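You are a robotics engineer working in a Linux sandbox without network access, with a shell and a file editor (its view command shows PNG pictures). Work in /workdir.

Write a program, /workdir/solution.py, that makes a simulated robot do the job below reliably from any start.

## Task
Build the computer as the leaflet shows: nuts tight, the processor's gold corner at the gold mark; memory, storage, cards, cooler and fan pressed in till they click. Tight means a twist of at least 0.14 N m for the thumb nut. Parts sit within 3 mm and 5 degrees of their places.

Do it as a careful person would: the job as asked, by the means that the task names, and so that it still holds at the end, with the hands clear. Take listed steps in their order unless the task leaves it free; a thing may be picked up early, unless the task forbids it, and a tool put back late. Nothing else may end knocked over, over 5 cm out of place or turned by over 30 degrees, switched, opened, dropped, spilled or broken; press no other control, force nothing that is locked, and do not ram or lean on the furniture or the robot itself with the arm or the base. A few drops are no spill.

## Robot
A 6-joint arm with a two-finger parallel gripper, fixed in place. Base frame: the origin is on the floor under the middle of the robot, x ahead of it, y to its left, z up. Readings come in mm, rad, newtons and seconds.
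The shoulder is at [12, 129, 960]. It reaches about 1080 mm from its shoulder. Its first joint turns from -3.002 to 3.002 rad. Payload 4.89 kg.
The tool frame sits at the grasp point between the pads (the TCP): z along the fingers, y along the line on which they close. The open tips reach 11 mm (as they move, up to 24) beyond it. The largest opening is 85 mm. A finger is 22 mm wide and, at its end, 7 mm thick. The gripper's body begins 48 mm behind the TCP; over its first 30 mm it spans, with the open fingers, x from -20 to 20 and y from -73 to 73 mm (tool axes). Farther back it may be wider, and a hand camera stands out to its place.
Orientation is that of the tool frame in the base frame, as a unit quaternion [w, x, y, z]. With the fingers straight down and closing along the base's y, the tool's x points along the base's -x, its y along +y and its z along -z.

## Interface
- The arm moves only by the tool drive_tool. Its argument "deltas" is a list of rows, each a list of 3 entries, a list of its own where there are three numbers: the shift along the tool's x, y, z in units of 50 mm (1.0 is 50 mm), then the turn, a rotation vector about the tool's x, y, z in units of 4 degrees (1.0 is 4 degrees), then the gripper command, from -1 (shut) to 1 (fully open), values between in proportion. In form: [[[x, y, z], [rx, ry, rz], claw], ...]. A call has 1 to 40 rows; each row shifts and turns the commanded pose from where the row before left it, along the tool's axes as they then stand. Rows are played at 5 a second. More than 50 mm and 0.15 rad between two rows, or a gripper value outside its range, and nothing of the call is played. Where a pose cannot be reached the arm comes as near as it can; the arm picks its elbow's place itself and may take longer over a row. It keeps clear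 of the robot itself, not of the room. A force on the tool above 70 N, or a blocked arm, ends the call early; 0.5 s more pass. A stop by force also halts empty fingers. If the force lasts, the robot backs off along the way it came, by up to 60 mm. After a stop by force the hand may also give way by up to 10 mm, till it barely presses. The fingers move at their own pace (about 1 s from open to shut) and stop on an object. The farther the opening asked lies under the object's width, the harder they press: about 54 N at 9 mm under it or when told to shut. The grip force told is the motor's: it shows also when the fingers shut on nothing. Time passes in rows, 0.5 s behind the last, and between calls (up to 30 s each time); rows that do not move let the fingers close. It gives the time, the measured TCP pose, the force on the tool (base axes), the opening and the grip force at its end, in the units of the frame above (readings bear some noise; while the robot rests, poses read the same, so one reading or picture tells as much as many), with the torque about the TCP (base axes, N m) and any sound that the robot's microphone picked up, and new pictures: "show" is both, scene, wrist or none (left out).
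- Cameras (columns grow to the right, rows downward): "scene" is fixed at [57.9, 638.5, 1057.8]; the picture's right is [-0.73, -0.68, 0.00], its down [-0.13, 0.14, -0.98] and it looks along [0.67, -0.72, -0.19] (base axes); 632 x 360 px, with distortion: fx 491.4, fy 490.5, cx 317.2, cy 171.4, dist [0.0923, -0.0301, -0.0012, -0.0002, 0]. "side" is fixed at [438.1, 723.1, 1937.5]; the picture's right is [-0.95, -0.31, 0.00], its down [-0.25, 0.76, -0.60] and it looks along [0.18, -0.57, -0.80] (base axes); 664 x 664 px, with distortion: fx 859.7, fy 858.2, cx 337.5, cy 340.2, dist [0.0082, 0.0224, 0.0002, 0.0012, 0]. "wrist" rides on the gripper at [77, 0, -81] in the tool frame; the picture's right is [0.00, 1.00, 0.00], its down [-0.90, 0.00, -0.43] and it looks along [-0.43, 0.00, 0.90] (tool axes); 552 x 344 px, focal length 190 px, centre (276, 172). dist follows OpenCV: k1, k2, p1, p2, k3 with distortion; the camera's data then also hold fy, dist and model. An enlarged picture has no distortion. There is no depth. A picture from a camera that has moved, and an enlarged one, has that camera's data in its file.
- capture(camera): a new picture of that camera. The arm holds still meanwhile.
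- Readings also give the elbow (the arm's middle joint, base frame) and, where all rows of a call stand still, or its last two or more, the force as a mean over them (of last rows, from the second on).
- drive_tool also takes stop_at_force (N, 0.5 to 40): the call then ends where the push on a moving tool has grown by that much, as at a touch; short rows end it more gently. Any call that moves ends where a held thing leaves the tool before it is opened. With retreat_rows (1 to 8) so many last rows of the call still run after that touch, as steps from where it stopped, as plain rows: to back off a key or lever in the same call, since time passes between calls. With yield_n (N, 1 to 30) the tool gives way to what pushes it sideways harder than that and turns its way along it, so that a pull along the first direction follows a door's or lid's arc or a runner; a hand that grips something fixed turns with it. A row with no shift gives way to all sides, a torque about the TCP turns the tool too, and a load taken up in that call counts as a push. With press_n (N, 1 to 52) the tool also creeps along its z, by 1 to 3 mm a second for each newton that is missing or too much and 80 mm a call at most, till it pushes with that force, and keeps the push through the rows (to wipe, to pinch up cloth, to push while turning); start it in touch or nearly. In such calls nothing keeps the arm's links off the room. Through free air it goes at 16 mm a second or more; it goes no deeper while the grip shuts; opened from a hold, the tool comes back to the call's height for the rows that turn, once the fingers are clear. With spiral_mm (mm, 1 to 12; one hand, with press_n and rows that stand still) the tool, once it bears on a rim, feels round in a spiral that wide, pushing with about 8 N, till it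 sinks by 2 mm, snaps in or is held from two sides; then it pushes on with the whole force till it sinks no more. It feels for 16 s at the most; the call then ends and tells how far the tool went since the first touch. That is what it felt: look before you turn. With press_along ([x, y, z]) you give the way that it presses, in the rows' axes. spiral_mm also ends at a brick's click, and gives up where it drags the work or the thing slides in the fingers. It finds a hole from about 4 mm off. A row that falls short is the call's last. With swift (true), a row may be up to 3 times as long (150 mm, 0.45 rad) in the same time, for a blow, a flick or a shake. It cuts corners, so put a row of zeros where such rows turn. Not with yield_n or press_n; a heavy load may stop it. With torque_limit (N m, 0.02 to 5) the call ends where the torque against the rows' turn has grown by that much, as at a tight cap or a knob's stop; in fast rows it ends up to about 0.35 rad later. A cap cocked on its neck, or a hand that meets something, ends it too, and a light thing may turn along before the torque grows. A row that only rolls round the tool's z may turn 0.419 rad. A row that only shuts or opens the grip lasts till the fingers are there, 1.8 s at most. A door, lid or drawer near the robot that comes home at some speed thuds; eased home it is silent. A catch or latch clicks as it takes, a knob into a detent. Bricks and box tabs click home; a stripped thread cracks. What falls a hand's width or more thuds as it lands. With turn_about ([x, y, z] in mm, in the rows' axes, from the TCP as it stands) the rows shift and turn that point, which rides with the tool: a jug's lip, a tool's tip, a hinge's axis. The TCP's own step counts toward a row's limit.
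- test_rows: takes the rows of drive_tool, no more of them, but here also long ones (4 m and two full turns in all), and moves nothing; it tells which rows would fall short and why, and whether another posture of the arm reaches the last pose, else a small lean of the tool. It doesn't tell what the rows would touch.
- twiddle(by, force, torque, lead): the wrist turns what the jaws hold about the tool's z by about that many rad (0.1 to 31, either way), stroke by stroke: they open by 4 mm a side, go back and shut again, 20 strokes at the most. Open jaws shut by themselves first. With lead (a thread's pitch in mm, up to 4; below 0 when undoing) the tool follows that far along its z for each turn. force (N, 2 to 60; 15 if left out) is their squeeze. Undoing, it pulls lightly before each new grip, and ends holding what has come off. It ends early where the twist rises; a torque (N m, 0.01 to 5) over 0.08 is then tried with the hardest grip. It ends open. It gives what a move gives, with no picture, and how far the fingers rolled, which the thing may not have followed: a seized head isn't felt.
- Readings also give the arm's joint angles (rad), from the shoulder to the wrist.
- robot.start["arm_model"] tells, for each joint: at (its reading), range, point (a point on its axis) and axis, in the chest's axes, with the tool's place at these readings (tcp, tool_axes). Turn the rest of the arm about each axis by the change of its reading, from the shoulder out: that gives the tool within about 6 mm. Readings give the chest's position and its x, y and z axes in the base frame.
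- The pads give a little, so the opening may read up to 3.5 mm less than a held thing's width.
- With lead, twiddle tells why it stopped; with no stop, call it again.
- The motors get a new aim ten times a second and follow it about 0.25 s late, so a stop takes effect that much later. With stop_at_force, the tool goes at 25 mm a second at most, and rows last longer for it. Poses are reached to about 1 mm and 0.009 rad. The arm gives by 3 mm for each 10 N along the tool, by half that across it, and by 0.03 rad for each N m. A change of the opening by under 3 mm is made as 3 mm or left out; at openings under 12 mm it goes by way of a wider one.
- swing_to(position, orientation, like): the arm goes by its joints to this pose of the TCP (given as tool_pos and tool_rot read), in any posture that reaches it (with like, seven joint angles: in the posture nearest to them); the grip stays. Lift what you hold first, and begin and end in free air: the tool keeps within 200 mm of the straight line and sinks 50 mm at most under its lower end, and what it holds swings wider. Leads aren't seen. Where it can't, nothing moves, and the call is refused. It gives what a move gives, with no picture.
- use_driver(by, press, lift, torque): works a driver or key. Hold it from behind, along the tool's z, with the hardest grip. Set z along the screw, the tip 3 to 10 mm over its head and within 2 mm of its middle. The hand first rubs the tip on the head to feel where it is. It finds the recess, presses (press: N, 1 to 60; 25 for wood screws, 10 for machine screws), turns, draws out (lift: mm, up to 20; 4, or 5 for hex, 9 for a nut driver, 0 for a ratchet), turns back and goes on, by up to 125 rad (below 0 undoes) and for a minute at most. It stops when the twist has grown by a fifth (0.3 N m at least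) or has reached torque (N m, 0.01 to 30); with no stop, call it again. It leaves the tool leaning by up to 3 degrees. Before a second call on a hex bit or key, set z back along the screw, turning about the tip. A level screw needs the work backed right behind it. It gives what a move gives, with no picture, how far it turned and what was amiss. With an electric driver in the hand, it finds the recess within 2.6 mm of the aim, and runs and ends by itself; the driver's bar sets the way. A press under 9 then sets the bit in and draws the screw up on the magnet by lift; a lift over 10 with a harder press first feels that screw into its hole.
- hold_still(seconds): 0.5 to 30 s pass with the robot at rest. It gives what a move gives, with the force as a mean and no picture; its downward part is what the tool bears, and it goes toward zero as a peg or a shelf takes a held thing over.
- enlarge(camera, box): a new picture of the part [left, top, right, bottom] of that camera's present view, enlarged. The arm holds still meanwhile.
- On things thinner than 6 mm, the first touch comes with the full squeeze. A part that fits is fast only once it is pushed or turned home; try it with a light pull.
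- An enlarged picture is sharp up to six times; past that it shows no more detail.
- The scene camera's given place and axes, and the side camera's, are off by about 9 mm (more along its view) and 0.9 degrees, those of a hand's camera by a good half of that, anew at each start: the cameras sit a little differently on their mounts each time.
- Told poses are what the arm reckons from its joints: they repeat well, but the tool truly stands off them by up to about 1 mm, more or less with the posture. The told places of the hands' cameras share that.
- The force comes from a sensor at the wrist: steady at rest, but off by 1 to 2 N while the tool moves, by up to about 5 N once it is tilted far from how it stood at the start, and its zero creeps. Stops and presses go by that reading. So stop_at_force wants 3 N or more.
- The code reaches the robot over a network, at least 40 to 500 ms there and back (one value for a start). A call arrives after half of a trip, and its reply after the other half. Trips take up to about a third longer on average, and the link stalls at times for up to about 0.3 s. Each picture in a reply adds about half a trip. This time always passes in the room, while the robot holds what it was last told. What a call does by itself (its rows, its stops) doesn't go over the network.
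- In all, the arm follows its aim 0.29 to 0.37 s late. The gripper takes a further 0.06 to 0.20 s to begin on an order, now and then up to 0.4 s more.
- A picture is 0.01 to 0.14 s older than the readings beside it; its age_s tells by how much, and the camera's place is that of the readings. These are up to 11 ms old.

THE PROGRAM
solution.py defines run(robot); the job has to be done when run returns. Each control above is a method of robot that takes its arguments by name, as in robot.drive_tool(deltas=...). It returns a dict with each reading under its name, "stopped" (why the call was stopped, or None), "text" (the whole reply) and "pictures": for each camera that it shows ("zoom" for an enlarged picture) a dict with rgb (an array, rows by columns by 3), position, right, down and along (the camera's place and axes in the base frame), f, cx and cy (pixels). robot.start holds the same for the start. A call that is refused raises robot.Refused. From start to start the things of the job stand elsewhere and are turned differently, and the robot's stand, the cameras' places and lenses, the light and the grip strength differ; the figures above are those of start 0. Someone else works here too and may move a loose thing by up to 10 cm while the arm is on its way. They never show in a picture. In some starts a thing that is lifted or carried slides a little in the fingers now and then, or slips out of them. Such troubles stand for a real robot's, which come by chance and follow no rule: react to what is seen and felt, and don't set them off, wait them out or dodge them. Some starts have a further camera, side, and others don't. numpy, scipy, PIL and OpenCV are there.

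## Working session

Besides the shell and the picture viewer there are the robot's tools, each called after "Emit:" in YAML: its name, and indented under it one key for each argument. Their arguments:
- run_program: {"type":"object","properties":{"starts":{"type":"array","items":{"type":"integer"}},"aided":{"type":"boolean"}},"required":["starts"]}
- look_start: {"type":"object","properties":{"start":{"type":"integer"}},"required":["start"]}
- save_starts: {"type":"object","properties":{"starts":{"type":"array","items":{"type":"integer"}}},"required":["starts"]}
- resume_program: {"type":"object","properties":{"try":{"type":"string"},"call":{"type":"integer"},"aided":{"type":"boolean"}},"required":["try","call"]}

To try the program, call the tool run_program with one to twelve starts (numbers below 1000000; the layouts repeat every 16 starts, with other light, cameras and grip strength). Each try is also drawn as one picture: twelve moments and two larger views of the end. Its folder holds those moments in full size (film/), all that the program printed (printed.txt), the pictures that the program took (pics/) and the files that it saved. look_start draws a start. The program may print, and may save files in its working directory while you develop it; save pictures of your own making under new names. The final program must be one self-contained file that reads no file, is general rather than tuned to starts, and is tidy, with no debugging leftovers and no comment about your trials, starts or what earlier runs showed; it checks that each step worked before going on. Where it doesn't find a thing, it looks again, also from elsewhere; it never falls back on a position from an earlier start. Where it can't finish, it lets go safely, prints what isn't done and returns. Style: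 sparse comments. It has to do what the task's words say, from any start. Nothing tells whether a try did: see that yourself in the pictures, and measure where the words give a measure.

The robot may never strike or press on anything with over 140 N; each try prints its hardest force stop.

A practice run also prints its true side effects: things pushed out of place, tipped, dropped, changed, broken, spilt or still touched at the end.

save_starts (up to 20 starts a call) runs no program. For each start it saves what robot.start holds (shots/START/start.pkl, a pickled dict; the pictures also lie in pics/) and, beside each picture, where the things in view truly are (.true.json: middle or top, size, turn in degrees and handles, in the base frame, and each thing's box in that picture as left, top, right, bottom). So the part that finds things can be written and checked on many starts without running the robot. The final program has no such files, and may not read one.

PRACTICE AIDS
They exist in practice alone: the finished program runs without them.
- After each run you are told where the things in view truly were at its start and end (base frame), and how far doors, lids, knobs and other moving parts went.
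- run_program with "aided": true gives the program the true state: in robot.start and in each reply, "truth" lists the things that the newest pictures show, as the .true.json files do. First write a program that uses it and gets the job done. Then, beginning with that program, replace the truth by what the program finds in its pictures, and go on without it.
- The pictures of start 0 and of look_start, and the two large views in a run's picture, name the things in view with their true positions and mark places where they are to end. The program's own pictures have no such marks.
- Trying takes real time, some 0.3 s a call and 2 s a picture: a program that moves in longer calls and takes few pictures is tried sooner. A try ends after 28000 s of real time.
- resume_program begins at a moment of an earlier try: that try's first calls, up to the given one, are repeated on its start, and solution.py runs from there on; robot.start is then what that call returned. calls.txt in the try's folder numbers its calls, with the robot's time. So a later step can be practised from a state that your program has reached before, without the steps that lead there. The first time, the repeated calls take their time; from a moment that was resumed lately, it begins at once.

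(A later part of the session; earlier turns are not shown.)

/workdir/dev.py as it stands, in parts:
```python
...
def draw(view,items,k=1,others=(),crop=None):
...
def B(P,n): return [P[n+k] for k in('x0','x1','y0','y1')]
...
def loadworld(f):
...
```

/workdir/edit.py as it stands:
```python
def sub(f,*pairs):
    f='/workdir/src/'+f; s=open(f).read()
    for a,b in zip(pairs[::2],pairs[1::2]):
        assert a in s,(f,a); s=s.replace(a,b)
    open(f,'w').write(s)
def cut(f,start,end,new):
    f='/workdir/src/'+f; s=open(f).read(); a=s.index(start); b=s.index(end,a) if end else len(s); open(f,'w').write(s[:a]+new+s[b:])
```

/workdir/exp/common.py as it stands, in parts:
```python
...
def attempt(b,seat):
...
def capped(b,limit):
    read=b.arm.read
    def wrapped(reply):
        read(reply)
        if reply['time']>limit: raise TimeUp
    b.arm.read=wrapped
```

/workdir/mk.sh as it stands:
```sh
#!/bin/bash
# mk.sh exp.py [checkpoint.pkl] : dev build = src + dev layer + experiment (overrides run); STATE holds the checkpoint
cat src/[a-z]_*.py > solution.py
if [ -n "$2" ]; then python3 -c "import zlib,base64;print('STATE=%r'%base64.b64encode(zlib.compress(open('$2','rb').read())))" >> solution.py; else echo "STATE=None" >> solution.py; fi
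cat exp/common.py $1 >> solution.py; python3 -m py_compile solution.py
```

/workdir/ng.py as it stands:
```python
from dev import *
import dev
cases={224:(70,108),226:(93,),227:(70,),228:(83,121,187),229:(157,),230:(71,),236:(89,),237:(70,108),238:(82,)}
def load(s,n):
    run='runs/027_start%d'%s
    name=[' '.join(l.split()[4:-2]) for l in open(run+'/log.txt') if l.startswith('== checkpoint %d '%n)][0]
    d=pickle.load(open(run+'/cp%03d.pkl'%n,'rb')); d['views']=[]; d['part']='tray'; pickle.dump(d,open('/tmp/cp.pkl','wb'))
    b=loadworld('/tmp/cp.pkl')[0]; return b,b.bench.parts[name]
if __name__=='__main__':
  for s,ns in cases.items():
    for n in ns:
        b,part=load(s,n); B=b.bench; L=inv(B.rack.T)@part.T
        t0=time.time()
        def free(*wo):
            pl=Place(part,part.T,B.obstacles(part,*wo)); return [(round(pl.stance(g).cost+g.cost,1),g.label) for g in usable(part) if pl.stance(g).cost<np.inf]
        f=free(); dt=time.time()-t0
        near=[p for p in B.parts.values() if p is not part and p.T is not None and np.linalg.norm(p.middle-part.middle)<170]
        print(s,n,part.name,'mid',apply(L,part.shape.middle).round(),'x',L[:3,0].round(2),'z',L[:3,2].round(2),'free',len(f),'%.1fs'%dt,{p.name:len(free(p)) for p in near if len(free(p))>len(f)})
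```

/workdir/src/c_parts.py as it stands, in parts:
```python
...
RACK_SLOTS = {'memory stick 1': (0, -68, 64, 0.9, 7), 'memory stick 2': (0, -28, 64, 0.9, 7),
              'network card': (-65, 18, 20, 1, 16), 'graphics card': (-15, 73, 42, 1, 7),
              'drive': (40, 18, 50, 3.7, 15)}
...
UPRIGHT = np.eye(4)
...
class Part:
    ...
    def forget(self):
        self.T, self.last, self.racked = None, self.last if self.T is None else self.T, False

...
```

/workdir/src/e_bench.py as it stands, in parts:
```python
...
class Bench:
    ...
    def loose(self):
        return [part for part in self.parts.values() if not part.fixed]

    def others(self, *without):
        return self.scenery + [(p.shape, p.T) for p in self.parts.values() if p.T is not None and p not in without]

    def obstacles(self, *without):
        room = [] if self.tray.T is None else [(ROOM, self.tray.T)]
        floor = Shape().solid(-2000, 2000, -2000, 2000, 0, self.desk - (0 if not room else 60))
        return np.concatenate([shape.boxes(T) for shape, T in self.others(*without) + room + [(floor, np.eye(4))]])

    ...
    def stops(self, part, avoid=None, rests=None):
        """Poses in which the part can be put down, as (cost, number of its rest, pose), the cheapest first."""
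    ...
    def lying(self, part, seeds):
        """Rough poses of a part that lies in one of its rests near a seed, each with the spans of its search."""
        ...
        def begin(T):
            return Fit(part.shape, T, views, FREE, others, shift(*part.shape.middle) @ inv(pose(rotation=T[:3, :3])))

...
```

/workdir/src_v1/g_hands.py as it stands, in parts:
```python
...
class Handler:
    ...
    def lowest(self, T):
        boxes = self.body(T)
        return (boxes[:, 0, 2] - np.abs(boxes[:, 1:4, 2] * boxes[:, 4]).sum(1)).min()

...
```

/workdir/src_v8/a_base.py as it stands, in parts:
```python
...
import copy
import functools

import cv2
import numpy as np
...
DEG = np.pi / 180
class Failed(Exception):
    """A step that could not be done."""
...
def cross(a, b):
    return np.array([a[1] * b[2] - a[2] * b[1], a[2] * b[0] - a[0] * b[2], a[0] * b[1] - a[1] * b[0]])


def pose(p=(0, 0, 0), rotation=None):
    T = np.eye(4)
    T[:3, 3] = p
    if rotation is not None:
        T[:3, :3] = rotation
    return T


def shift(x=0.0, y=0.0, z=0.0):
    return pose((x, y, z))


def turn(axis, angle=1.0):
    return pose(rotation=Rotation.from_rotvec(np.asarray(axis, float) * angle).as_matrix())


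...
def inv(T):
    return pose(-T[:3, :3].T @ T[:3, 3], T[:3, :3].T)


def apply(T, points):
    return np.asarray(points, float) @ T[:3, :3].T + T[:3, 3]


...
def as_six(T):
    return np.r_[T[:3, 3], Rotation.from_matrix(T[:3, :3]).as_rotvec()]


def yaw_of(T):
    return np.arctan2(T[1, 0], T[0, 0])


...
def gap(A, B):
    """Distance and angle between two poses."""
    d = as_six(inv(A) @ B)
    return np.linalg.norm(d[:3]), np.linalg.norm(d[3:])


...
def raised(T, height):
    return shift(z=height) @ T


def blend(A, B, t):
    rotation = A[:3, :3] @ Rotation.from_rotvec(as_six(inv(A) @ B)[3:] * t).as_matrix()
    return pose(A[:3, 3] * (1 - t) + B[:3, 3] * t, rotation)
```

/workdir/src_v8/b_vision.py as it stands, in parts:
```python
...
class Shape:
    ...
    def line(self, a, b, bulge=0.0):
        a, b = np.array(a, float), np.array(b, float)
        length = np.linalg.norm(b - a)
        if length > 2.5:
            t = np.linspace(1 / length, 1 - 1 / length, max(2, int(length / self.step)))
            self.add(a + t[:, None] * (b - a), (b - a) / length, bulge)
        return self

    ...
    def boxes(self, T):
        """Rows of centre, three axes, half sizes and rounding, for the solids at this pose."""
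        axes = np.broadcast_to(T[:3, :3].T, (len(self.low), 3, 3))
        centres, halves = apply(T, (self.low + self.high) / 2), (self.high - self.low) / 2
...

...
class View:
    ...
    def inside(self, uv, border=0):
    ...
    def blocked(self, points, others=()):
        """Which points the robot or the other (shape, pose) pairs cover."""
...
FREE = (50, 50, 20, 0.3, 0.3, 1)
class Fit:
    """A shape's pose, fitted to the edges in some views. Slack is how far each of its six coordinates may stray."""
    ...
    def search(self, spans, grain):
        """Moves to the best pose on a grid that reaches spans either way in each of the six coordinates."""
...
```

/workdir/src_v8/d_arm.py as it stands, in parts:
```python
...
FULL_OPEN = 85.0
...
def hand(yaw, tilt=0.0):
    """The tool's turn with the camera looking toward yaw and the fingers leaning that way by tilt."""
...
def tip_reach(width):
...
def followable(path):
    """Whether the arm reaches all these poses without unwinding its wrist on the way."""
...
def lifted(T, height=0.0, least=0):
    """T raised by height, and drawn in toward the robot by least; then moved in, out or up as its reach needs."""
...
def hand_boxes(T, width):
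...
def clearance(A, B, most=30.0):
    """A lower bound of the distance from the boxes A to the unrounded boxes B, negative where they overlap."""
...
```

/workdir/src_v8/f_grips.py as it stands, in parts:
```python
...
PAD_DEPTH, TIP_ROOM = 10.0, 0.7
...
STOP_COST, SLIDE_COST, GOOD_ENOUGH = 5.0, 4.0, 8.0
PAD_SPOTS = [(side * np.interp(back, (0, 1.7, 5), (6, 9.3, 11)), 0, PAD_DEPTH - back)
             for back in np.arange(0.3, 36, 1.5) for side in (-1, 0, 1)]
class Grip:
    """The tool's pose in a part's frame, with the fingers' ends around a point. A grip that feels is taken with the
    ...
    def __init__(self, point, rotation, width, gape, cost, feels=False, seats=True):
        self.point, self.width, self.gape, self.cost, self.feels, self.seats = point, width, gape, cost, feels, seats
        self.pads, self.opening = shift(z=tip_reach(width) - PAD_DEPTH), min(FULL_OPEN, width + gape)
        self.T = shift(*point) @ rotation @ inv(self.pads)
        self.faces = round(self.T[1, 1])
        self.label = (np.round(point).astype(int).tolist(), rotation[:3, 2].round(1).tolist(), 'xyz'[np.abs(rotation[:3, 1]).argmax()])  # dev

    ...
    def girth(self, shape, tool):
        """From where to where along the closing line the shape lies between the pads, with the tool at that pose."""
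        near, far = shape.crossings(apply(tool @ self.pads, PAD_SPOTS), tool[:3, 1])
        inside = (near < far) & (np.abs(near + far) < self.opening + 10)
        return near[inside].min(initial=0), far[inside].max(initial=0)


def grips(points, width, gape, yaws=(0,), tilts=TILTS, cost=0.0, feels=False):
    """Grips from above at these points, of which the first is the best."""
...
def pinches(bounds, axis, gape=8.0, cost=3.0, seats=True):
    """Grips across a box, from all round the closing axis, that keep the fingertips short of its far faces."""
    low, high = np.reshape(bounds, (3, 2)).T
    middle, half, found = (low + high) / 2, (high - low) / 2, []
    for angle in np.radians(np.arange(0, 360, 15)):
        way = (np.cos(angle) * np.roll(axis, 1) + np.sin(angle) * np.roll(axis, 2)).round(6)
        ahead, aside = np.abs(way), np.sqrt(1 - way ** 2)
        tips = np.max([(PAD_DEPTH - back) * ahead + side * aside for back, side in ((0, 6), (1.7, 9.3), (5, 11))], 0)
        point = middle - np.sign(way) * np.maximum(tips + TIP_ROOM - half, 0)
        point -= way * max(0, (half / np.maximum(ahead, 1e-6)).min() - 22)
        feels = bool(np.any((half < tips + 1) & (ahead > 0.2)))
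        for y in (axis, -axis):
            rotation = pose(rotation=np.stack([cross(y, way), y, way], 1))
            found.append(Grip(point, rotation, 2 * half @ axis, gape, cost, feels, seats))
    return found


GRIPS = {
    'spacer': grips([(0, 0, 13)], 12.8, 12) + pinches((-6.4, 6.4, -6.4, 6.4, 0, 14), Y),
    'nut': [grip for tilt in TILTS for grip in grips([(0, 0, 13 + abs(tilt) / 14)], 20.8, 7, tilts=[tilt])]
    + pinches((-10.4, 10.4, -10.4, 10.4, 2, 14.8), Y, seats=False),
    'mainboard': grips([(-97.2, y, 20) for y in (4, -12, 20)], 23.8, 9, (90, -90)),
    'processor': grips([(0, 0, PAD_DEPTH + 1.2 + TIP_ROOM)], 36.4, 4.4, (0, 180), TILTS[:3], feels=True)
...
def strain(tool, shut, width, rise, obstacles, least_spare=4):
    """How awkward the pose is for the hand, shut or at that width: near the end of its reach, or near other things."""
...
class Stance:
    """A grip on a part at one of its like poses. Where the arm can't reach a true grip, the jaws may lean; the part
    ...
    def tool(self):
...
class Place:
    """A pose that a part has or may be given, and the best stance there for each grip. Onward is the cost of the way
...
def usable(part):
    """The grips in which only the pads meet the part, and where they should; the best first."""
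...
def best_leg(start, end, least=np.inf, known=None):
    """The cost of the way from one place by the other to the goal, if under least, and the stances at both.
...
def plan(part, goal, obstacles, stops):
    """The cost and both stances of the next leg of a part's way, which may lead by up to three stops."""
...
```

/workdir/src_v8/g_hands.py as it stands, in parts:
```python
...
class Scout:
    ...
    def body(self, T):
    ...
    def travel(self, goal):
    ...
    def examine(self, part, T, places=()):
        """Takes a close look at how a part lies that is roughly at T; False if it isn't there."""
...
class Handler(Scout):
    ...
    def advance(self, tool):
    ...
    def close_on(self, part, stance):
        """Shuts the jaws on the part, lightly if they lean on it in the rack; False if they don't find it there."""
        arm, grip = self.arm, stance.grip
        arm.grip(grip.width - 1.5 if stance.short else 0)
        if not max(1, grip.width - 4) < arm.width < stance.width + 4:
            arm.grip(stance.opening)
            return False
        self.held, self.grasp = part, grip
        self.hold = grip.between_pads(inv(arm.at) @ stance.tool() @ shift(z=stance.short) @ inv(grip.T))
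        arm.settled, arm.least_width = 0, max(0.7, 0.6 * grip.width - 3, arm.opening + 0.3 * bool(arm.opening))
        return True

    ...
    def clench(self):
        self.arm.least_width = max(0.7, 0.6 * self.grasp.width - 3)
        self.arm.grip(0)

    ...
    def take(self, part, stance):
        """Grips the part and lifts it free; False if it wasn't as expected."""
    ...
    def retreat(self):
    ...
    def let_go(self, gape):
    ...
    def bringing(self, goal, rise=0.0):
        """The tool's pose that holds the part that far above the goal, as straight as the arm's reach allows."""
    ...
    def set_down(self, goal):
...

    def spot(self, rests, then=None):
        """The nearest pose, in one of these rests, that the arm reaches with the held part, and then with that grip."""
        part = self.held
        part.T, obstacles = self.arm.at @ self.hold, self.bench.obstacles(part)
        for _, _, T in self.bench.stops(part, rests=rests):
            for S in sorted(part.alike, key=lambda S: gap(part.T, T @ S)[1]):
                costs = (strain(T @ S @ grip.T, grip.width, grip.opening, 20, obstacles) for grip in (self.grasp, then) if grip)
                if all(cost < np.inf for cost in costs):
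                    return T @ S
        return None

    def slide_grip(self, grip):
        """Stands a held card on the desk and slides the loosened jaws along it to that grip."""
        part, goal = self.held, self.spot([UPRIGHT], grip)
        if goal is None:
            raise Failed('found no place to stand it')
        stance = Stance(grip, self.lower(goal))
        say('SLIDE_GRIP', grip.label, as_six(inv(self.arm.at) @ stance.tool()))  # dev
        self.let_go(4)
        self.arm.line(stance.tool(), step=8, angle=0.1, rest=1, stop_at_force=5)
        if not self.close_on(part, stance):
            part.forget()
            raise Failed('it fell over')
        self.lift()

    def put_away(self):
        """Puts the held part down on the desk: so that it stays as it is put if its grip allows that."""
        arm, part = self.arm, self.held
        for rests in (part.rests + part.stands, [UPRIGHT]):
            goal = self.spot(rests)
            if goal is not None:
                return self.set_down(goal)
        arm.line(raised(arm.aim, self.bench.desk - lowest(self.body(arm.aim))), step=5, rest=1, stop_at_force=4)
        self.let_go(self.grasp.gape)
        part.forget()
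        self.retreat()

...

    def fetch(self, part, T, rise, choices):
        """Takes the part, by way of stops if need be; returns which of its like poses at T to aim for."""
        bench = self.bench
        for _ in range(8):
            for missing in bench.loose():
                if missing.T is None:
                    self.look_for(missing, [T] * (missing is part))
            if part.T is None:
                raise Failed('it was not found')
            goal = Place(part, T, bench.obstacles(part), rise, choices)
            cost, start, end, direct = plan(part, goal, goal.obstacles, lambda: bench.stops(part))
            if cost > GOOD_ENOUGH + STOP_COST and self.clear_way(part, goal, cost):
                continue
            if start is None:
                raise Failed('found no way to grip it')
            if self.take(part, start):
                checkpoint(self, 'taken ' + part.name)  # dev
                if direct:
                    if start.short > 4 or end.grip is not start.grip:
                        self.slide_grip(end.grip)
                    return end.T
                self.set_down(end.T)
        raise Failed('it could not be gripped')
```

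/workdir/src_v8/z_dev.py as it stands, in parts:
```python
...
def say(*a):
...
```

```bash
cd /workdir && python3 - <<'E'
from dev import *
import dev
b,views,part=loadworld('runs/027_start229/f078.pkl'); B=b.bench
out=[]; dev.say=lambda *a: out.append(a)
d=pickle.load(open('runs/027_start229/t078.pkl','rb')) if os.path.exists('runs/027_start229/t078.pkl') else None
print([ (t['name'],np.round(t['centre']),t['tilt']) for t in d if 'memory' in t['name'] and 'centre' in t] if d else None)
b2,v2,p2=loadworld('runs/027_start229/f097.pkl')
mid=np.r_[apply(part.last,part.shape.middle)[:2],B.desk+15]
seeds=B.seeds(part,views,mid,90); print(mid,len(seeds))
g=np.clip(part.radius/12,2,5); others=B.others(part)
rough=[Fit(part.shape,T,views,FREE,others,shift(*part.shape.middle)@inv(pose(rotation=T[:3,:3]))).search(s,g) for T,s in B.lying(part,seeds)]
rough.sort(key=lambda f:-f.score)
for f in rough[:6]: print(apply(f.T,part.shape.middle).round(),round(yaw_of(f.T),2),round(f.score,2))
ims=[draw(v,[(part.shape,rough[0].T)]) for v in views]
Image.fromarray(np.hstack(ims)).save('/tmp/a.png')
E
grep -n "confirm memory stick 1" runs/027_start229/log.txt | tail -3;  awk '/FORCED DROP/{p=1} /TOUCH/{p=0} p' runs/027_start229/log.txt | grep -E "touch_down|stop_at_force" | head -4 | cut -c1-120
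```

```text
[('memory stick', array([ 648., -440.,  750.]), 88), ('memory stick', array([ 730., -465.,  761.]), 2)]
[ 688.87 -464.32  755.2 ] 21
[ 654. -444.  749.] -2.75 0.94
[ 654. -444.  749.] -2.75 0.94
[ 654. -444.  749.] -2.75 0.93
[ 679. -434.  753.] -2.75 0.92
[ 654. -444.  749.] -2.75 0.92
[ 659. -444.  743.] -2.75 0.91
360:confirm memory stick 1 [ 0.36  0.07  0.08 -0.01  0.   -0.  ] sup 0.94 q 0.93 384
380:confirm memory stick 1 [ 1.53  0.99 -0.47  0.    0.    0.02] sup 0.94 q 0.78 360
383:confirm memory stick 1 [-0.09  0.61  0.08  0.    0.01  0.04] sup 0.77 q 0.51 377
  #100 354.2 n15 at [ 672.8 -431.7  793. ] e [ 0.3  0.  -0.7] [ 2 -6  2] F [ 0.7 -0.3  1. ] M [ 0.07  0.01 -0.07] w 44.2
  #102 356.4 n6 at [ 659.3 -435.6  774.4] e [ 0.8  0.3 -0.6] [ 2 -2  2] F [ 0.  -0.1  0.7] M [ 0.04 -0.04 -0.02] w 44.2 
  #103 358.5 n7 at [ 655.2 -436.9  765.7] e [0.3 0.2 0.1] [ 2 -2  2] F [0.1 0.3 1.2] M [ 0.01 -0.1   0.  ] w 44.2 g 0 {'
touch_down False -2.9
```

View /tmp/a.png

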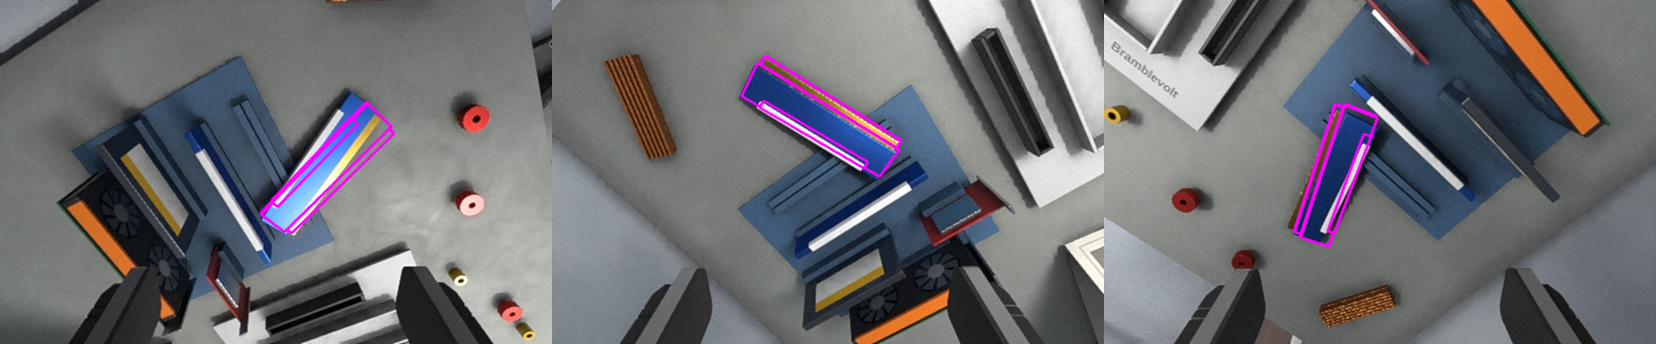

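```bash
cd /workdir && cat >> src/f_grips.py <<'E'


def tip_depth(tilt):
    """How far below the point between the pads the tips of leaning fingers reach."""
    return max((PAD_DEPTH - back) * np.cos(tilt) + side * abs(np.sin(tilt)) for back, side in FINGERTIP)


def scoops(part):
    """Grips with level jaws on a part as it now lies, however it leans, that bite on both sides; the best first."""
    corners, back, own, found = part.shape.corners(part.T), inv(part.T), part.shape.boxes(UPRIGHT), []
    top = corners[:, 2].max()
    depths = np.arange(min(top - corners[:, 2].min() - TIP_ROOM, 28), 2, -1.7)
    for axis in (axis for axis in part.T[:3, :3].T if abs(axis[2]) < 0.77):
        yaw = np.arctan2(-axis[0], axis[1])
        along = turn(Z, yaw)[:3, 0]
        extent = (corners - part.middle) @ along
        for offset, depth, tilt in itertools.product(np.arange(extent.min() + 7, extent.max() - 5, 7), depths,
                                                     np.radians((0, 15, -15, 30, -30, 45, -45, 58, -58))):
            point = np.r_[(part.middle + offset * along)[:2], top - depth + tip_depth(tilt)]
            probe = Grip(apply(back, point), pose(rotation=(back @ hand(yaw, tilt))[:3, :3]), 0, np.inf, 0)
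            near, far = probe.girth(part.shape, probe.T)
            higher = probe.girth(part.shape, back @ raised(part.T @ probe.T, 1.5))
            if 0 < far - near < FULL_OPEN - 5 and np.abs(np.subtract(higher, (near, far))).max() < 0.6:
                point = apply(probe.T @ probe.pads, (0, (near + far) / 2, 0))
                cost = abs(offset) / 25 + abs(tilt) * 4 + (depths[0] - depth) / 6 + 4 * abs(axis[2])
                for flip in (UPRIGHT, turn(Z, np.pi)):
                    found.append(Grip(point, pose(rotation=probe.T[:3, :3]) @ flip, far - near, 9, cost, seats=False))
    return [grip for grip in sorted(found, key=lambda grip: grip.cost)
            if clearance(hand_boxes(grip.T, grip.opening), own, 1) > 0.5
            and not any(gap(grip.T, missed.T)[0] < 8 for missed in +part.misses)]


def best_scoop(grips, T, obstacles):
    best = Stance(grips[0], T) if grips else None
    for grip in grips:
        if grip.cost < best.cost:
            stance = Stance(grip, T)
            if clearance(hand_boxes(stance.tool(), grip.opening), obstacles, 1) > 0.1:
                stance.cost = grip.cost + strain(stance.tool(), grip.width, grip.opening, 20, obstacles)
                best = min(best, stance, key=lambda stance: stance.cost)
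    return best if best and best.cost < np.inf else None


def slid(part, way, obstacles):
    """The poses of a part that is pushed that way and rides up gentle slopes, 5 mm apart, till it is blocked."""
    poses, least = [part.T], min(0, clearance(part.shape.boxes(part.T), obstacles, 1)) - 1.2
    for _ in range(20):
        ahead = [shift(*5 * way + rise * Z) @ poses[-1] for rise in (0, 1, 2)]
        poses += [T for T in ahead if clearance(part.shape.boxes(T), obstacles, 1) > least][:1] or [None]
        if poses[-1] is None:
            return poses[:-1]
    return poses


def best_pusher(part, way, distance, obstacles):
    """The cost of pushing the part that way with the shut fingertips, and the tool's first and last pose."""
    corners, own, best = part.shape.corners(part.T), part.shape.boxes(part.T), (np.inf, None, None)
    behind, low = part.middle + way * (((corners - part.middle) @ way).min() - 17), corners[:, 2].min()
    options = itertools.product((0, 7, -7, 14, -14), (1, 2.5, 4.5, 8, 12, 16), range(0, 360, 45), (0, 20, -20, 40, -40))
    for side, rise, yaw, tilt in options:
        cost = abs(side) / 7 + rise / 8 + abs(tilt) / 15 + (yaw % 90 > 0)
        if cost < best[0]:
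            point = np.r_[(behind + side * cross(Z, way))[:2], low + rise + tip_depth(tilt * DEG)]
            first = shift(*point) @ hand(np.arctan2(way[1], way[0]) + yaw * DEG, tilt * DEG) @ shift(z=PAD_DEPTH - tip_reach(0))
            path = [shift(*way * d) @ first for d in np.linspace(0, distance + 10, 6)]
            if (all(clearance(hand_boxes(T, 0), obstacles, 1) > 0.5 for T in path) and followable(path)
                    and clearance(hand_boxes(first, 0), own) > 2 > 3.5 + clearance(hand_boxes(shift(*way * 22) @ first, 0), own)):
                cost += max(strain(T, 0, 0, 20, obstacles) for T in (first, path[-1]))
                best = min(best, (cost, first, path[-1]), key=lambda push: push[0])
    return best


def best_push(part, grips, ways, obstacles):
    """The tool's first and last pose, and the part's last, in a push after which one of the grips fits; or None."""
    best = np.inf, None
    for way in ways:
        for steps, T in list(enumerate(slid(part, way, obstacles)))[5::3]:
            stance = best_scoop(grips, shift(*-4 * way) @ T, obstacles) if steps / 6 < best[0] else None
            if stance is not None and stance.cost + steps / 6 < best[0]:
                cost, first, last = best_pusher(part, way, 5 * steps, obstacles)
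                best = min(best, (cost + stance.cost + steps / 6, (first, last, T)), key=lambda push: push[0])
    return best[1]
E
python3 - <<'E'
from edit import *
sub('a_base.py','import functools\n','import functools\nimport itertools\n')
sub('f_grips.py','PAD_SPOTS = [(side * np.interp(back, (0, 1.7, 5), (6, 9.3, 11)), 0, PAD_DEPTH - back)','FINGERTIP = ((0, 6), (1.7, 9.3), (5, 11))\nPAD_SPOTS = [(side * np.interp(back, *zip(*FINGERTIP)), 0, PAD_DEPTH - back)',
 'for back, side in ((0, 6), (1.7, 9.3), (5, 11))], 0)','for back, side in FINGERTIP], 0)')
E
cat > ng2.py <<'E'
from ng import *
import sys
todo=[(s,n) for s,ns in cases.items() for n in ns if (s,n) not in((228,121),(237,108))][int(sys.argv[1])::2]
for s,n in todo:
    b,part=load(s,n); B=b.bench; L=inv(B.rack.T); t0=time.time()
    G=scoops(part); t1=time.time()-t0
    near=sorted((p for p in B.loose() if p is not part and p.T is not None and np.linalg.norm(p.middle-part.middle)<190),key=lambda p:np.linalg.norm(p.middle-part.middle)+200*p.racked)
    for k in range(len(near)+1):
        O=B.obstacles(part,*near[:k]); st=best_scoop(G,part.T,O)
        push=None if st else best_push(part,G,[sg*a for a in B.tray.T[:3,:2].T for sg in(1,-1)],O)
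        if st or push: break
    print(s,n,part.name,len(G),'%.0fs %.0fs'%(t1,time.time()-t0),[p.name for p in near[:k]],st and (st.grip.label,round(st.width,1),round(st.cost,1)),push and ((L@push[2]-L@part.T)[:3,3].round(),(L@push[0])[:3,2].round(1),(L@push[0])[:3,3].round()),flush=True)
E
(OMP_NUM_THREADS=1 timeout 500 python3 ng2.py 0 & OMP_NUM_THREADS=1 timeout 500 python3 ng2.py 1; wait)
```

```text
224 108 memory stick 2 1034 0s 1s [] (([-59, -7, 17], [0.3, 0.9, 0.2], 'z'), np.float64(35.4), np.float64(6.0)) None
224 70 memory stick 1 566 0s 5s [] None (array([100.,  -0.,   0.]), array([-0., -0., -1.]), array([-82., -92.,  26.]))
227 70 memory stick 2 707 0s 4s [] None (array([-25.,   0.,  -0.]), array([-0., -0., -1.]), array([ 67., -47.,  33.]))
226 93 network card 1772 1s 1s [] (([-24, 6, 33], [-0.2, -1.0, -0.0], 'z'), np.float64(50.0), np.float64(1.7)) None
228 187 graphics card 1867 2s 2s [] (([15, 9, 58], [0.3, -0.9, -0.3], 'z'), np.float64(27.8), np.float64(6.8)) None
228 83 memory stick 1 1634 1s 2s [] (([-60, -13, 6], [0.9, 0.5, 0.2], 'z'), np.float64(20.8), np.float64(11.9)) None
230 71 memory stick 1 721 1s 2s [] (([-59, -9, 36], [0.3, 0.8, -0.6], 'z'), np.float64(12.2), np.float64(10.1)) None
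229 157 memory stick 2 1448 1s 2s [] (([39, -10, 8], [-0.0, 1.0, 0.3], 'z'), np.float64(21.1), np.float64(6.8)) None
236 89 memory stick 1 4982 2s 3s [] (([53, 1, 20], [0.0, 0.7, 0.7], 'z'), np.float64(28.2), np.float64(8.6)) None
238 82 memory stick 2 1142 0s 11s ['power supply', 'network card'] (([-59, -4, 17], [-0.0, 1.0, 0.2], 'z'), np.float64(35.8), np.float64(3.4)) None
237 70 memory stick 1 930 0s 16s ['power supply'] None (array([85., -0.,  0.]), array([-0., -0., -1.]), array([-84., -98.,  24.]))
```

```bash
cd /workdir && python3 - <<'E'
from edit import *
sub('f_grips.py','if 0 < far - near < FULL_OPEN - 5 and','if near < 0 < far < near + FULL_OPEN - 5 and')
E
(OMP_NUM_THREADS=1 timeout 500 python3 ng2.py 0 & OMP_NUM_THREADS=1 timeout 500 python3 ng2.py 1; wait) | sed 's/np.float64//g; s/array//g'
```

```text
224 108 memory stick 2 940 0s 1s [] (([-59, -7, 17], [0.3, 0.9, 0.2], 'z'), (35.4), (6.0)) None
224 70 memory stick 1 566 0s 4s [] None (([100.,  -0.,   0.]), ([-0., -0., -1.]), ([-82., -92.,  26.]))
227 70 memory stick 2 707 0s 4s [] None (([-25.,   0.,  -0.]), ([-0., -0., -1.]), ([ 67., -47.,  33.]))
226 93 network card 1362 1s 1s [] (([-24, 6, 33], [-0.2, -1.0, -0.0], 'z'), (50.0), (1.7)) None
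228 187 graphics card 921 1s 2s [] (([-41, 5, 61], [-0.0, -1.0, -0.3], 'z'), (37.5), (7.3)) None
230 71 memory stick 1 413 1s 1s [] (([-59, -4, 24], [0.8, 0.4, -0.3], 'z'), (26.1), (11.0)) None
228 83 memory stick 1 1033 1s 8s [] None (([100.,  -0.,   0.]), ([-0., -0., -1.]), ([-88., -55.,  32.]))
229 157 memory stick 2 940 1s 6s [] None (([100.,  -0.,   0.]), ([-0., -0., -1.]), ([-83., -45.,  33.]))
236 89 memory stick 1 1210 2s 2s [] (([53, 1, 20], [0.0, 0.7, 0.7], 'z'), (28.2), (8.6)) None
237 70 memory stick 1 930 0s 16s ['power supply'] None (([85., -0.,  0.]), ([-0., -0., -1.]), ([-84., -98.,  24.]))
238 82 memory stick 2 974 0s 9s ['power supply', 'network card'] (([-59, -4, 17], [-0.0, 1.0, 0.2], 'z'), (35.8), (3.4)) None
```

```bash
cd /workdir && python3 - <<'E'
from edit import *
cut('f_grips.py','def scoops(part):',None,'''def scoops(part):
    """Grips on a part as it now lies, however it leans, that bite on both sides; the best first."""
    corners, back, own, found = part.shape.corners(part.T), inv(part.T), part.shape.boxes(UPRIGHT), []
    top = corners[:, 2].max()
    depths = np.arange(min(top - corners[:, 2].min() - TIP_ROOM, 32), 2, -1.7)
    for axis, roll in itertools.product(part.T[:3, :3].T, np.radians((0, 12, -12, 24, -24))):
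        heading = turn(Z, np.arctan2(-axis[0], axis[1])) @ turn(X, roll)
        askew, extent = np.arccos(min(1, axis @ heading[:3, 1])), (corners - part.middle) @ heading[:3, 0]
        offsets = np.arange(extent.min() + 7, extent.max() - 5, 8) if askew < 42 * DEG else ()
        for offset, depth, tilt in itertools.product(offsets, depths, np.radians((0, 20, -20, 40, -40, 56, -56))):
            point = np.r_[apply(shift(*part.middle) @ heading, (offset, 0, 0))[:2], top - depth + tip_depth(tilt)]
            probe = Grip(apply(back, point), pose(rotation=(back @ heading @ hand(0, tilt))[:3, :3]), 0, np.inf, 0)
            near, far = probe.girth(part.shape, probe.T)
            if near < 0 < far < near + FULL_OPEN - 5:
                higher = probe.girth(part.shape, back @ shift(*1.5 * heading[:3, 2]) @ part.T @ probe.T)
                point = apply(probe.T @ probe.pads, (0, (near + far) / 2, 0))
                cost = abs(offset) / 25 + 4 * abs(tilt) + 6 * askew + 3 * abs(roll) + (depths[0] - depth) / 6
                for flip in (UPRIGHT, turn(Z, np.pi)) * int(np.abs(np.subtract(higher, (near, far))).max() < 0.6):
                    found.append(Grip(point, pose(rotation=probe.T[:3, :3]) @ flip, far - near, 9, cost, seats=False))
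    missed = list(+part.misses)
    return [grip for grip in sorted(found, key=lambda grip: grip.cost)
            if all(np.linalg.norm(grip.point - other.point) > 7 for other in missed)
            and clearance(hand_boxes(grip.T, grip.opening), own, 1) > 0.5]


def best_scoop(grips, T, obstacles):
    """The best stance with one of these grips on a part at T, or None."""
    best, least = None, np.inf
    for grip in grips:
        if grip.cost < least and clearance(hand_boxes(T @ grip.T, grip.opening), obstacles, 1) > 0.1:
            stance = Stance(grip, T)
            stance.cost = grip.cost + strain(stance.tool(), grip.width, grip.opening, 20, obstacles)
            best, least = (stance, stance.cost) if stance.cost < least else (best, least)
    return best


def slid(part, way, obstacles):
    """The poses, 5 mm apart, of a part that is pushed that way and rides up gentle slopes, till it is blocked."""
    poses, least = [part.T], min(0, clearance(part.shape.boxes(part.T), obstacles, 1)) - 1.2
    for _ in range(20):
        ahead = (shift(*5 * way + rise * Z) @ poses[-1] for rise in (0, 1, 2))
        free = [T for T in ahead if clearance(part.shape.boxes(T), obstacles, 1) > least]
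        if not free:
            break
        poses.append(free[0])
    return poses


def best_pusher(part, way, distance, obstacles):
    """The cost of pushing the part that way with the shut fingertips, and the tool's first and last pose."""
    corners, own, best = part.shape.corners(part.T), part.shape.boxes(part.T), (np.inf, None, None)
    behind, low = part.middle + way * (((corners - part.middle) @ way).min() - 17), corners[:, 2].min()
    options = itertools.product((0, 7, -7, 14, -14), (1, 2.5, 4.5, 8, 12, 16), range(0, 360, 45), (0, 20, -20, 40, -40))
    for side, rise, yaw, tilt in options:
        cost = abs(side) / 7 + rise / 8 + abs(tilt) / 15 + (yaw % 90 > 0)
        if cost < best[0]:
            point = np.r_[(behind + side * cross(Z, way))[:2], low + rise + tip_depth(tilt * DEG)]
            first = Grip(point, hand(np.arctan2(way[1], way[0]) + yaw * DEG, tilt * DEG), 0, 0, 0).T
            path = [shift(*way * d) @ first for d in np.linspace(0, distance + 10, 8)]
            before, after = (clearance(hand_boxes(shift(*way * d) @ first, 0), own) for d in (0, 22))
            if before > 2 and after < -1.5 and all(clearance(hand_boxes(T, 0), obstacles, 1) > 0.5 for T in path):
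                cost += max(strain(T, 0, 0, 20, obstacles) for T in (first, path[-1]))
                best = min(best, (cost, first, path[-1]), key=lambda push: push[0])
    return best


def best_push(part, grips, ways, obstacles):
    """The tool's first and last pose, and the part's last, in a push after which one of the grips fits; or None."""
    best = np.inf, None
    for way in ways:
        for steps, T in list(enumerate(slid(part, way, obstacles)))[5::3]:
            stance = best_scoop(grips, shift(*-4 * way) @ T, obstacles) if steps / 4 < best[0] else None
            if stance is not None and stance.cost + steps / 4 < best[0]:
                cost, first, last = best_pusher(part, way, 5 * steps, obstacles)
                best = min(best, (cost + stance.cost + steps / 4, (first, last, T)), key=lambda push: push[0])
    return best[1]
''')
E
(OMP_NUM_THREADS=1 timeout 500 python3 ng2.py 0 & OMP_NUM_THREADS=1 timeout 500 python3 ng2.py 1; wait) | sed 's/np.float64//g; s/array//g'
```

```text
224 108 memory stick 2 1917 1s 2s [] (([-59, -5, 17], [0.3, 0.9, 0.2], 'z'), (35.7), (6.5)) None
227 70 memory stick 2 846 1s 4s [] None (([-25.,   0.,  -0.]), ([-0., -0., -1.]), ([ 67., -47.,  33.]))
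224 70 memory stick 1 1646 1s 8s [] None (([85., -0.,  0.]), ([-0., -0., -1.]), ([-82., -92.,  26.]))
226 93 network card 2624 2s 2s [] (([-22, 4, 33], [-0.2, -1.0, -0.0], 'z'), (50.0), (1.4)) None
228 187 graphics card 5698 4s 5s [] (([-2, -8, 34], [-0.0, -0.9, -0.5], 'z'), (67.5), (4.6)) None
230 71 memory stick 1 2547 2s 3s [] (([-59, -9, 23], [0.3, 0.9, -0.2], 'z'), (28.8), (8.8)) None
237 70 memory stick 1 1504 1s 8s [] None (([100.,  -0.,   0.]), ([-0., -0., -1.]), ([-84., -98.,  24.]))
228 83 memory stick 1 3068 1s 16s [] None (([85., -0.,  0.]), ([-0., -0., -1.]), ([-88., -55.,  32.]))
229 157 memory stick 2 2937 2s 8s [] None (([-25.,   0.,  -0.]), ([-0., -0., -1.]), ([ 84., -46.,  33.]))
236 89 memory stick 1 2716 2s 3s [] (([61, -10, 5], [0.0, 0.9, 0.3], 'z'), (15.2), (8.9)) None
238 82 memory stick 2 2289 1s 19s ['power supply', 'network card'] (([-59, -4, 17], [-0.0, 1.0, 0.2], 'z'), (35.8), (3.8)) None
```

```bash
cd /workdir && python3 - <<'E'
from edit import *
sub('f_grips.py','return near[inside].min(initial=0), far[inside].max(initial=0)','return (near[inside].min(), far[inside].max()) if inside.any() else (0.0, 0.0)',
'if near < 0 < far < near + FULL_OPEN - 5:','if 0 < far - near < FULL_OPEN - 5:')
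from ng import *
b,part=load(238,82); B=b.bench; L=inv(B.rack.T); B.parts['memory stick 1'].T=None
G=scoops(part); O=B.obstacles(part); print(best_scoop(G,part.T,O))
print(part.shape.corners(L@part.T).min(0),part.shape.corners(L@part.T).max(0),clearance(part.shape.boxes(part.T),O,1))
for way in [sg*a for a in B.tray.T[:3,:2].T for sg in(1,-1)]:
    P=slid(part,way,O); print(L[:3,:3]@way,len(P),[(k,bool(best_scoop(G,P[k],O))) for k in range(5,len(P),3)],best_pusher(part,way,5*len(P),O)[0])
E
(OMP_NUM_THREADS=1 timeout 500 python3 ng2.py 0 & OMP_NUM_THREADS=1 timeout 500 python3 ng2.py 1; wait) | sed 's/np.float64//g; s/array//g'
```

```text
None
[-112.1   -28.1     0.43] [21.2  10.55 13.32] -0.27795375743729966
[ 1.   -0.02  0.  ] 21 [(5, False), (8, False), (11, False), (14, False), (17, False), (20, False)] 5.073708054713758
[-1.    0.02 -0.  ] 5 [] 2.1312923984638017
[ 0.02  1.   -0.  ] 1 [] 1.1200076443516425
[-0.02 -1.    0.  ] 21 [(5, True), (8, True), (11, True), (14, True), (17, True), (20, True)] inf
224 108 memory stick 2 1871 1s 2s [] (([-59, -5, 17], [0.3, 0.9, 0.2], 'z'), (35.7), (6.5)) None
227 70 memory stick 2 846 1s 4s [] None (([-25.,   0.,  -0.]), ([-0., -0., -1.]), ([ 67., -47.,  33.]))
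224 70 memory stick 1 1630 1s 9s [] None (([85., -0.,  0.]), ([-0., -0., -1.]), ([-82., -92.,  26.]))
226 93 network card 2574 2s 2s [] (([-22, 4, 33], [-0.2, -1.0, -0.0], 'z'), (50.0), (1.4)) None
228 187 graphics card 5590 4s 5s [] (([-2, -8, 34], [-0.0, -0.9, -0.5], 'z'), (67.5), (4.6)) None
230 71 memory stick 1 2403 2s 3s [] (([-59, -9, 23], [0.3, 0.9, -0.2], 'z'), (28.8), (8.8)) None
237 70 memory stick 1 1285 1s 8s [] None (([100.,  -0.,   0.]), ([-0., -0., -1.]), ([-84., -98.,  24.]))
228 83 memory stick 1 2997 2s 17s [] None (([85., -0.,  0.]), ([-0., -0., -1.]), ([-88., -55.,  32.]))
229 157 memory stick 2 2769 2s 8s [] None (([-25.,   0.,  -0.]), ([-0., -0., -1.]), ([ 84., -46.,  33.]))
236 89 memory stick 1 2323 2s 11s [] None (([85., -0.,  0.]), ([-0., -0., -1.]), ([-109.,  -49.,   31.]))
238 82 memory stick 2 2190 1s 19s ['power supply', 'network card'] (([-59, -4, 17], [-0.0, 1.0, 0.2], 'z'), (35.8), (3.8)) None
```

```bash
cd /workdir && python3 - <<'E'
from edit import *
sub('f_grips.py','    for _ in range(20):\n        ahead','    for _ in range(26):\n        ahead')
cut('g_hands.py','    def spot(self, rests','    def slide_grip','''    def spot(self, rests, then=None, propped=False):
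        """The nearest pose, in one of these rests, that the arm reaches with the held part, and then with that grip.
        If propped, the fingers may meet the desk before the part does."""
        part = self.held
        part.T, obstacles = self.arm.at @ self.hold, self.bench.obstacles(part)
        for _, _, stop in self.bench.stops(part, rests=rests):
            for T in sorted((stop @ S for S in part.alike), key=lambda T: gap(part.T, T)[1]):
                short = self.bench.desk + 1 - lowest(hand_boxes(T @ self.grasp.T, self.grasp.width + 8))
                T = raised(T, propped * np.clip(short, 0, 12))
                if all(strain(T @ g.T, g.width, g.opening, 20, obstacles) < np.inf for g in (self.grasp, then) if g):
                    return T
        return None

''')
cut('g_hands.py','    def put_away(self)','    def fetch(self','''    def lay_out(self):
        """Lets the held part down on the open desk as it hangs, to lie there as it will."""
        arm, part = self.arm, self.held
        goal = self.spot([pose(rotation=(arm.at @ self.hold)[:3, :3])], propped=True)
        if goal is not None:
            self.travel(lifted(self.bringing(goal, 30)))
        arm.line(raised(arm.aim, self.bench.desk - 5 - lowest(self.body(arm.aim))), step=5, rest=1, stop_at_force=4)
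        self.let_go(self.grasp.gape)
        part.forget()
        self.retreat()

    def put_away(self):
        """Puts the held part down on the desk: so that it stays as it is put if its grip allows that."""
        part = self.held
        for rests in (part.rests + part.stands, [UPRIGHT]):
            goal = self.spot(rests)
            if goal is not None:
                return self.set_down(goal)
        self.lay_out()

    def neighbours(self, part):
        """The loose things around a part that could be moved: the nearest first, and those in the rack last."""
        near = [(np.linalg.norm(other.middle - part.middle), other) for other in self.bench.loose()
                if other is not part and other.T is not None and other.kind in GRIPS]
        return [other for apart, other in sorted(near, key=lambda pair: (pair[1].racked, pair[0])) if apart < 190]

    def move_aside(self, part, point):
        """Puts a part down farther from the point; False if there is no way to."""
        obstacles, leg = self.bench.obstacles(part), (np.inf, None, None)
        here = Place(part, part.T, obstacles)
        for extra, _, T in self.bench.stops(part, point):
            if extra < leg[0]:
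                leg = min(leg, best_leg(here, Place(part, T, obstacles, onward=extra), leg[0], here), key=lambda leg: leg[0])
        say('ASIDE', part.name, leg[0])  # dev
        if leg[1] is not None and self.take(part, leg[1]):
            self.set_down(leg[2].T)
        return leg[1] is not None

    def clear_way(self, part, goal, cost):
        """Moves a neighbour on the desk aside if that makes the part much easier to take; False if there is none."""
        bench = self.bench

        def ease(obstacles):
            here = Place(part, part.T, obstacles)
            return sum(np.exp(-grip.cost - here.stance(grip).cost) for grip in usable(part))

        before = ease(goal.obstacles)
        for other in self.neighbours(part):
            obstacles = bench.obstacles(part, other)
            if not other.racked and ease(obstacles) > 1.2 * before:
                if plan(part, goal, obstacles, lambda: bench.stops(part))[0] < cost - STOP_COST:
                    if self.move_aside(other, part.middle):
                        return True
        return False

    def shove(self, part, first, last, T):
        """Pushes a part along with the shut fingertips, and looks how it lies then."""
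        arm, before = self.arm, part.T
        arm.opening = 0
        self.travel(first @ shift(z=-40))
        if self.advance(first):
            arm.line(last, step=5, rest=1, stop_at_force=9)
            part.T = blend(before, T, min(1, gap(first, arm.at)[0] / gap(first, last)[0]))
            arm.line(blend(arm.aim, first, min(1, 3 / gap(first, arm.aim)[0])))
        self.retreat()
        part.forget()
        self.examine(part, part.last)

    def dislodge(self, part):
        """One step toward getting a fallen part onto the open desk: takes it as it lies, pushes it to where it can be
        taken, or moves a neighbour aside."""
        bench, grips, near = self.bench, scoops(part), self.neighbours(part)
        ground = min(bench.tray, bench.rack, key=lambda thing: np.linalg.norm(thing.middle - part.middle))
        ways = [side * way for way in ground.T[:3, :2].T for side in (1, -1)]
        for count in range(len(near) + 1):
            obstacles = bench.obstacles(part, *near[:count])
            stance = best_scoop(grips, part.T, obstacles)
            push = None if stance else best_push(part, grips, ways, obstacles)
            say('DISLODGE', count, stance and (stance.grip.label, round(stance.width, 1), round(stance.cost, 1)), push and as_six(inv(ground.T) @ push[2] @ inv(part.T) @ ground.T)[:3])  # dev
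            if count and (stance or push):
                if self.move_aside(near[count - 1], part.middle):
                    return
            elif push:
                return self.shove(part, *push)
            elif stance:
                stance.grip.least = 1
                return self.take(part, stance) and self.lay_out()
        raise Failed('found no way to grip it')

''')
sub('g_hands.py',"""            if start is None:
                raise Failed('found no way to grip it')
            if self.take(part, start):""","""            if start is None or (part.last is not None and not part.racked and part.misses[start.grip] > 1):
                self.dislodge(part)
            elif self.take(part, start):""",
"""        if not max(1, grip.width - 4) < arm.width < stance.width + 4:""","""        if not grip.least < arm.width < stance.width + 4:""",
"""arm.least_width = 0, max(0.7, 0.6 * grip.width - 3, arm.opening + 0.3 * bool(arm.opening))""","""arm.least_width = 0, max(0.7, 0.6 * grip.least - 0.6, arm.opening + 0.3 * bool(arm.opening))""",
"max(0.7, 0.6 * self.grasp.width - 3)","max(0.7, 0.6 * self.grasp.least - 0.6)")
sub('f_grips.py',"        self.faces = round(self.T[1, 1])\n","        self.faces, self.least = round(self.T[1, 1]), max(1, width - 4)\n")
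E
cat > exp/rescue.py <<'E'
def run(robot):
    b,arm,P,S=begin(robot); capped(b,robot.start['time']+420)
    name=[p.name for p in P.values() if p.last is not None and not p.fixed and p.name in RACK_SLOTS][0]
    try: print(name,attempt(b,S[name]))
    except TimeUp: say('TIMEUP')
E
cat > exp/drag.py <<'E'
def run(robot):
    b,arm,P,S=begin(robot); B=b.bench
    part=[p for p in P.values() if p.last is not None and not p.fixed and p.name in RACK_SLOTS][0]
    for way,d,F in (((0,-1,0),25,5),((1,0,0),25,10)):
        way=B.rack.T[:3,:3]@way; arm.opening=0
        first=Grip(part.middle+(0,0,14),hand(np.arctan2(way[1],way[0])),0,0,0).T
        if not followable([first]): first=first@turn(Z,np.pi)
        b.travel(raised(first,40)); idle=arm.force.copy(); b.advance(raised(first,-6))
        arm.push(idle[2]+F,10,way*d); arm.ease(idle); b.retreat(); T=part.T
        b.examine(part,shift(*way*d/2)@T); say('DRAGGED',as_six(inv(B.rack.T)@part.T)-as_six(inv(B.rack.T)@T))
E
./mk.sh exp/drag.py runs/027_start238/cp082.pkl
```

```text
(no output)
```

Emit:
resume_program:
  try: "027_start238"
  call: 82
  aided: true

```text
start 238: the program ran to its end; ended at 273 s after 23 calls; force stops 0; side effects: none; picture: runs/028_start238/film.png
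truly, at the start (base frame, mm): mainboard middle [938.0, 255.0, 756.0], turned -16.0 degrees; spacer middle [636.0, 58.0, 747.0], turned 129.0 degrees; spacer middle [634.0, 15.0, 747.0], turned -14.0 degrees; spacer middle [628.0, -88.0, 747.0], turned -77.0 degrees; spacer middle [784.0, 90.0, 747.0], turned -87.0 degrees; processor middle [652.0, 125.0, 754.0], turned -90.0 degrees; power supply middle [705.0, -428.0, 781.0], turned 3.0 degrees; drive middle [875.0, -455.0, 778.0], turned 0.0 degrees; thumb nut middle [652.0, -53.0, 747.0], turned -175.0 degrees; thumb nut middle [635.0, -217.0, 747.0], turned -27.0 degrees; thumb nut middle [680.0, -247.0, 747.0], turned 71.0 degrees; thumb nut middle [636.0, -285.0, 747.0], turned -81.0 degrees; storage module middle [620.0, -397.0, 747.0], turned -161.0 degrees; memory stick middle [789.0, -415.0, 761.0], turned 0.0 degrees; memory stick middle [829.0, -415.0, 761.0], turned 0.0 degrees; cooler middle [722.0, 346.0, 793.0], turned -93.0 degrees
truly, at the end (base frame, mm): mainboard middle [823.0, -55.0, 766.0], turned -90.0 degrees; spacer middle [636.0, 58.0, 747.0], turned 129.0 degrees; spacer middle [634.0, 15.0, 747.0], turned -14.0 degrees; spacer middle [628.0, -88.0, 747.0], turned -77.0 degrees; spacer middle [784.0, 90.0, 747.0], turned -87.0 degrees; processor middle [652.0, 125.0, 754.0], turned -90.0 degrees; power supply middle [705.0, -428.0, 781.0], turned 3.0 degrees; drive middle [875.0, -459.0, 778.0], turned 0.0 degrees; thumb nut middle [652.0, -53.0, 747.0], turned -175.0 degrees; thumb nut middle [635.0, -217.0, 747.0], turned -27.0 degrees; thumb nut middle [680.0, -247.0, 747.0], turned 71.0 degrees; thumb nut middle [636.0, -285.0, 747.0], turned -81.0 degrees; storage module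 middle [620.0, -397.0, 747.0], turned -161.0 degrees; memory stick middle [789.0, -415.0, 761.0], turned 0.0 degrees; memory stick middle [847.0, -375.0, 749.0], turned -180.0 degrees; cooler middle [722.0, 346.0, 793.0], turned -93.0 degrees
```

```bash
cd /workdir; grep -vE "cand|view|route" runs/028_start238/log.txt | sed -E 's/ e \[[^]]*\] \[[^]]*\]//; s/ M \[[^]]*\]//' | cut -c1-190
```

```text
  #83 212.2 n13 at [ 852.9 -370.4  818.2] F [1.2 0.  0.2] w 0.0 g 46  
  #84 215.1 n11 at [ 853.  -370.3  778.4] F [ 1.1  0.7 -0.6] w 0.0 g 45 {'stop_at_force': 5} stopped in row 11: touch
  #85 217.9 n10 at [ 830.  -371.5  778.7] F [ 4.8 -0.2  5.1] w 0.0 g 46 {'press_n': 5.2} 
  #86 219.0 n2 at [ 829.2 -371.5  778.6] F [2.5 0.2 2.2] w 0.0 g 50 {'press_n': 1.2} 
  #87 220.2 n2 at [ 828.6 -370.8  817.1] F [ 0.8  0.1 -0.7] w 0.0 g 46  
  #88 229.0 n40 at [ 833.9 -393.9  898.5] F [ 0.9 -0.3 -1.7] w 84.8 g 0  
  #89 230.2 n2 at [ 834.  -393.8  898.4] F [ 0.8 -0.4 -1.6] w 84.8 g 0  
  #91 234.7 n18 at [ 817.2 -359.3  899.4] F [ 1.1 -0.1 -0.4] w 84.8 g 0  
  #93 239.3 n18 at [ 854.1 -349.3  899.4] F [ 0.6 -0.4 -0.6] w 84.8 g 0  
DRAGGED [ 0.98 -0.99 -0.12 -0.02 -0.01  0.03]
  #95 249.6 n11 at [ 851.5 -370.5  817.3] F [ 2.3 -0.3 -0.2] w 0.0 g 47  
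  #96 252.3 n11 at [ 852.  -370.8  782.4] F [ 1.2 -0.8  1.6] w 0.0 g 48 {'stop_at_force': 5} stopped in row 10: touch
  #97 255.1 n10 at [ 852.4 -393.9  776.4] F [0.5 5.5 9.7] w 0.0 g 47 {'press_n': 9.8} 
  #98 256.4 n3 at [ 852.2 -394.7  776.3] F [2.3 0.8 1. ] w 0.0 g 48 {'press_n': 1.0} 
  #99 257.6 n2 at [ 851.7 -394.9  815.7] F [ 0.2 -0.1 -0.9] w 0.0 g 48  
  #100 264.2 n29 at [ 844.5 -407.8  900. ] F [ 1.   0.2 -0. ] w 85.2 g 0  
  #102 268.7 n18 at [ 828.4 -372.1  900.4] F [ 1.3 -0.6 -0.4] w 85.2 g 0  
  #104 273.3 n18 at [ 866.1 -363.6  899.4] F [ 0.6 -0.3 -0.4] w 85.2 g 0  
DRAGGED [ 4.82  0.09 -0.57  0.01  0.   -0.  ]
```

```bash
cd /workdir && ./mk.sh exp/rescue.py runs/027_start227/cp070.pkl
```

```text
(no output)
```

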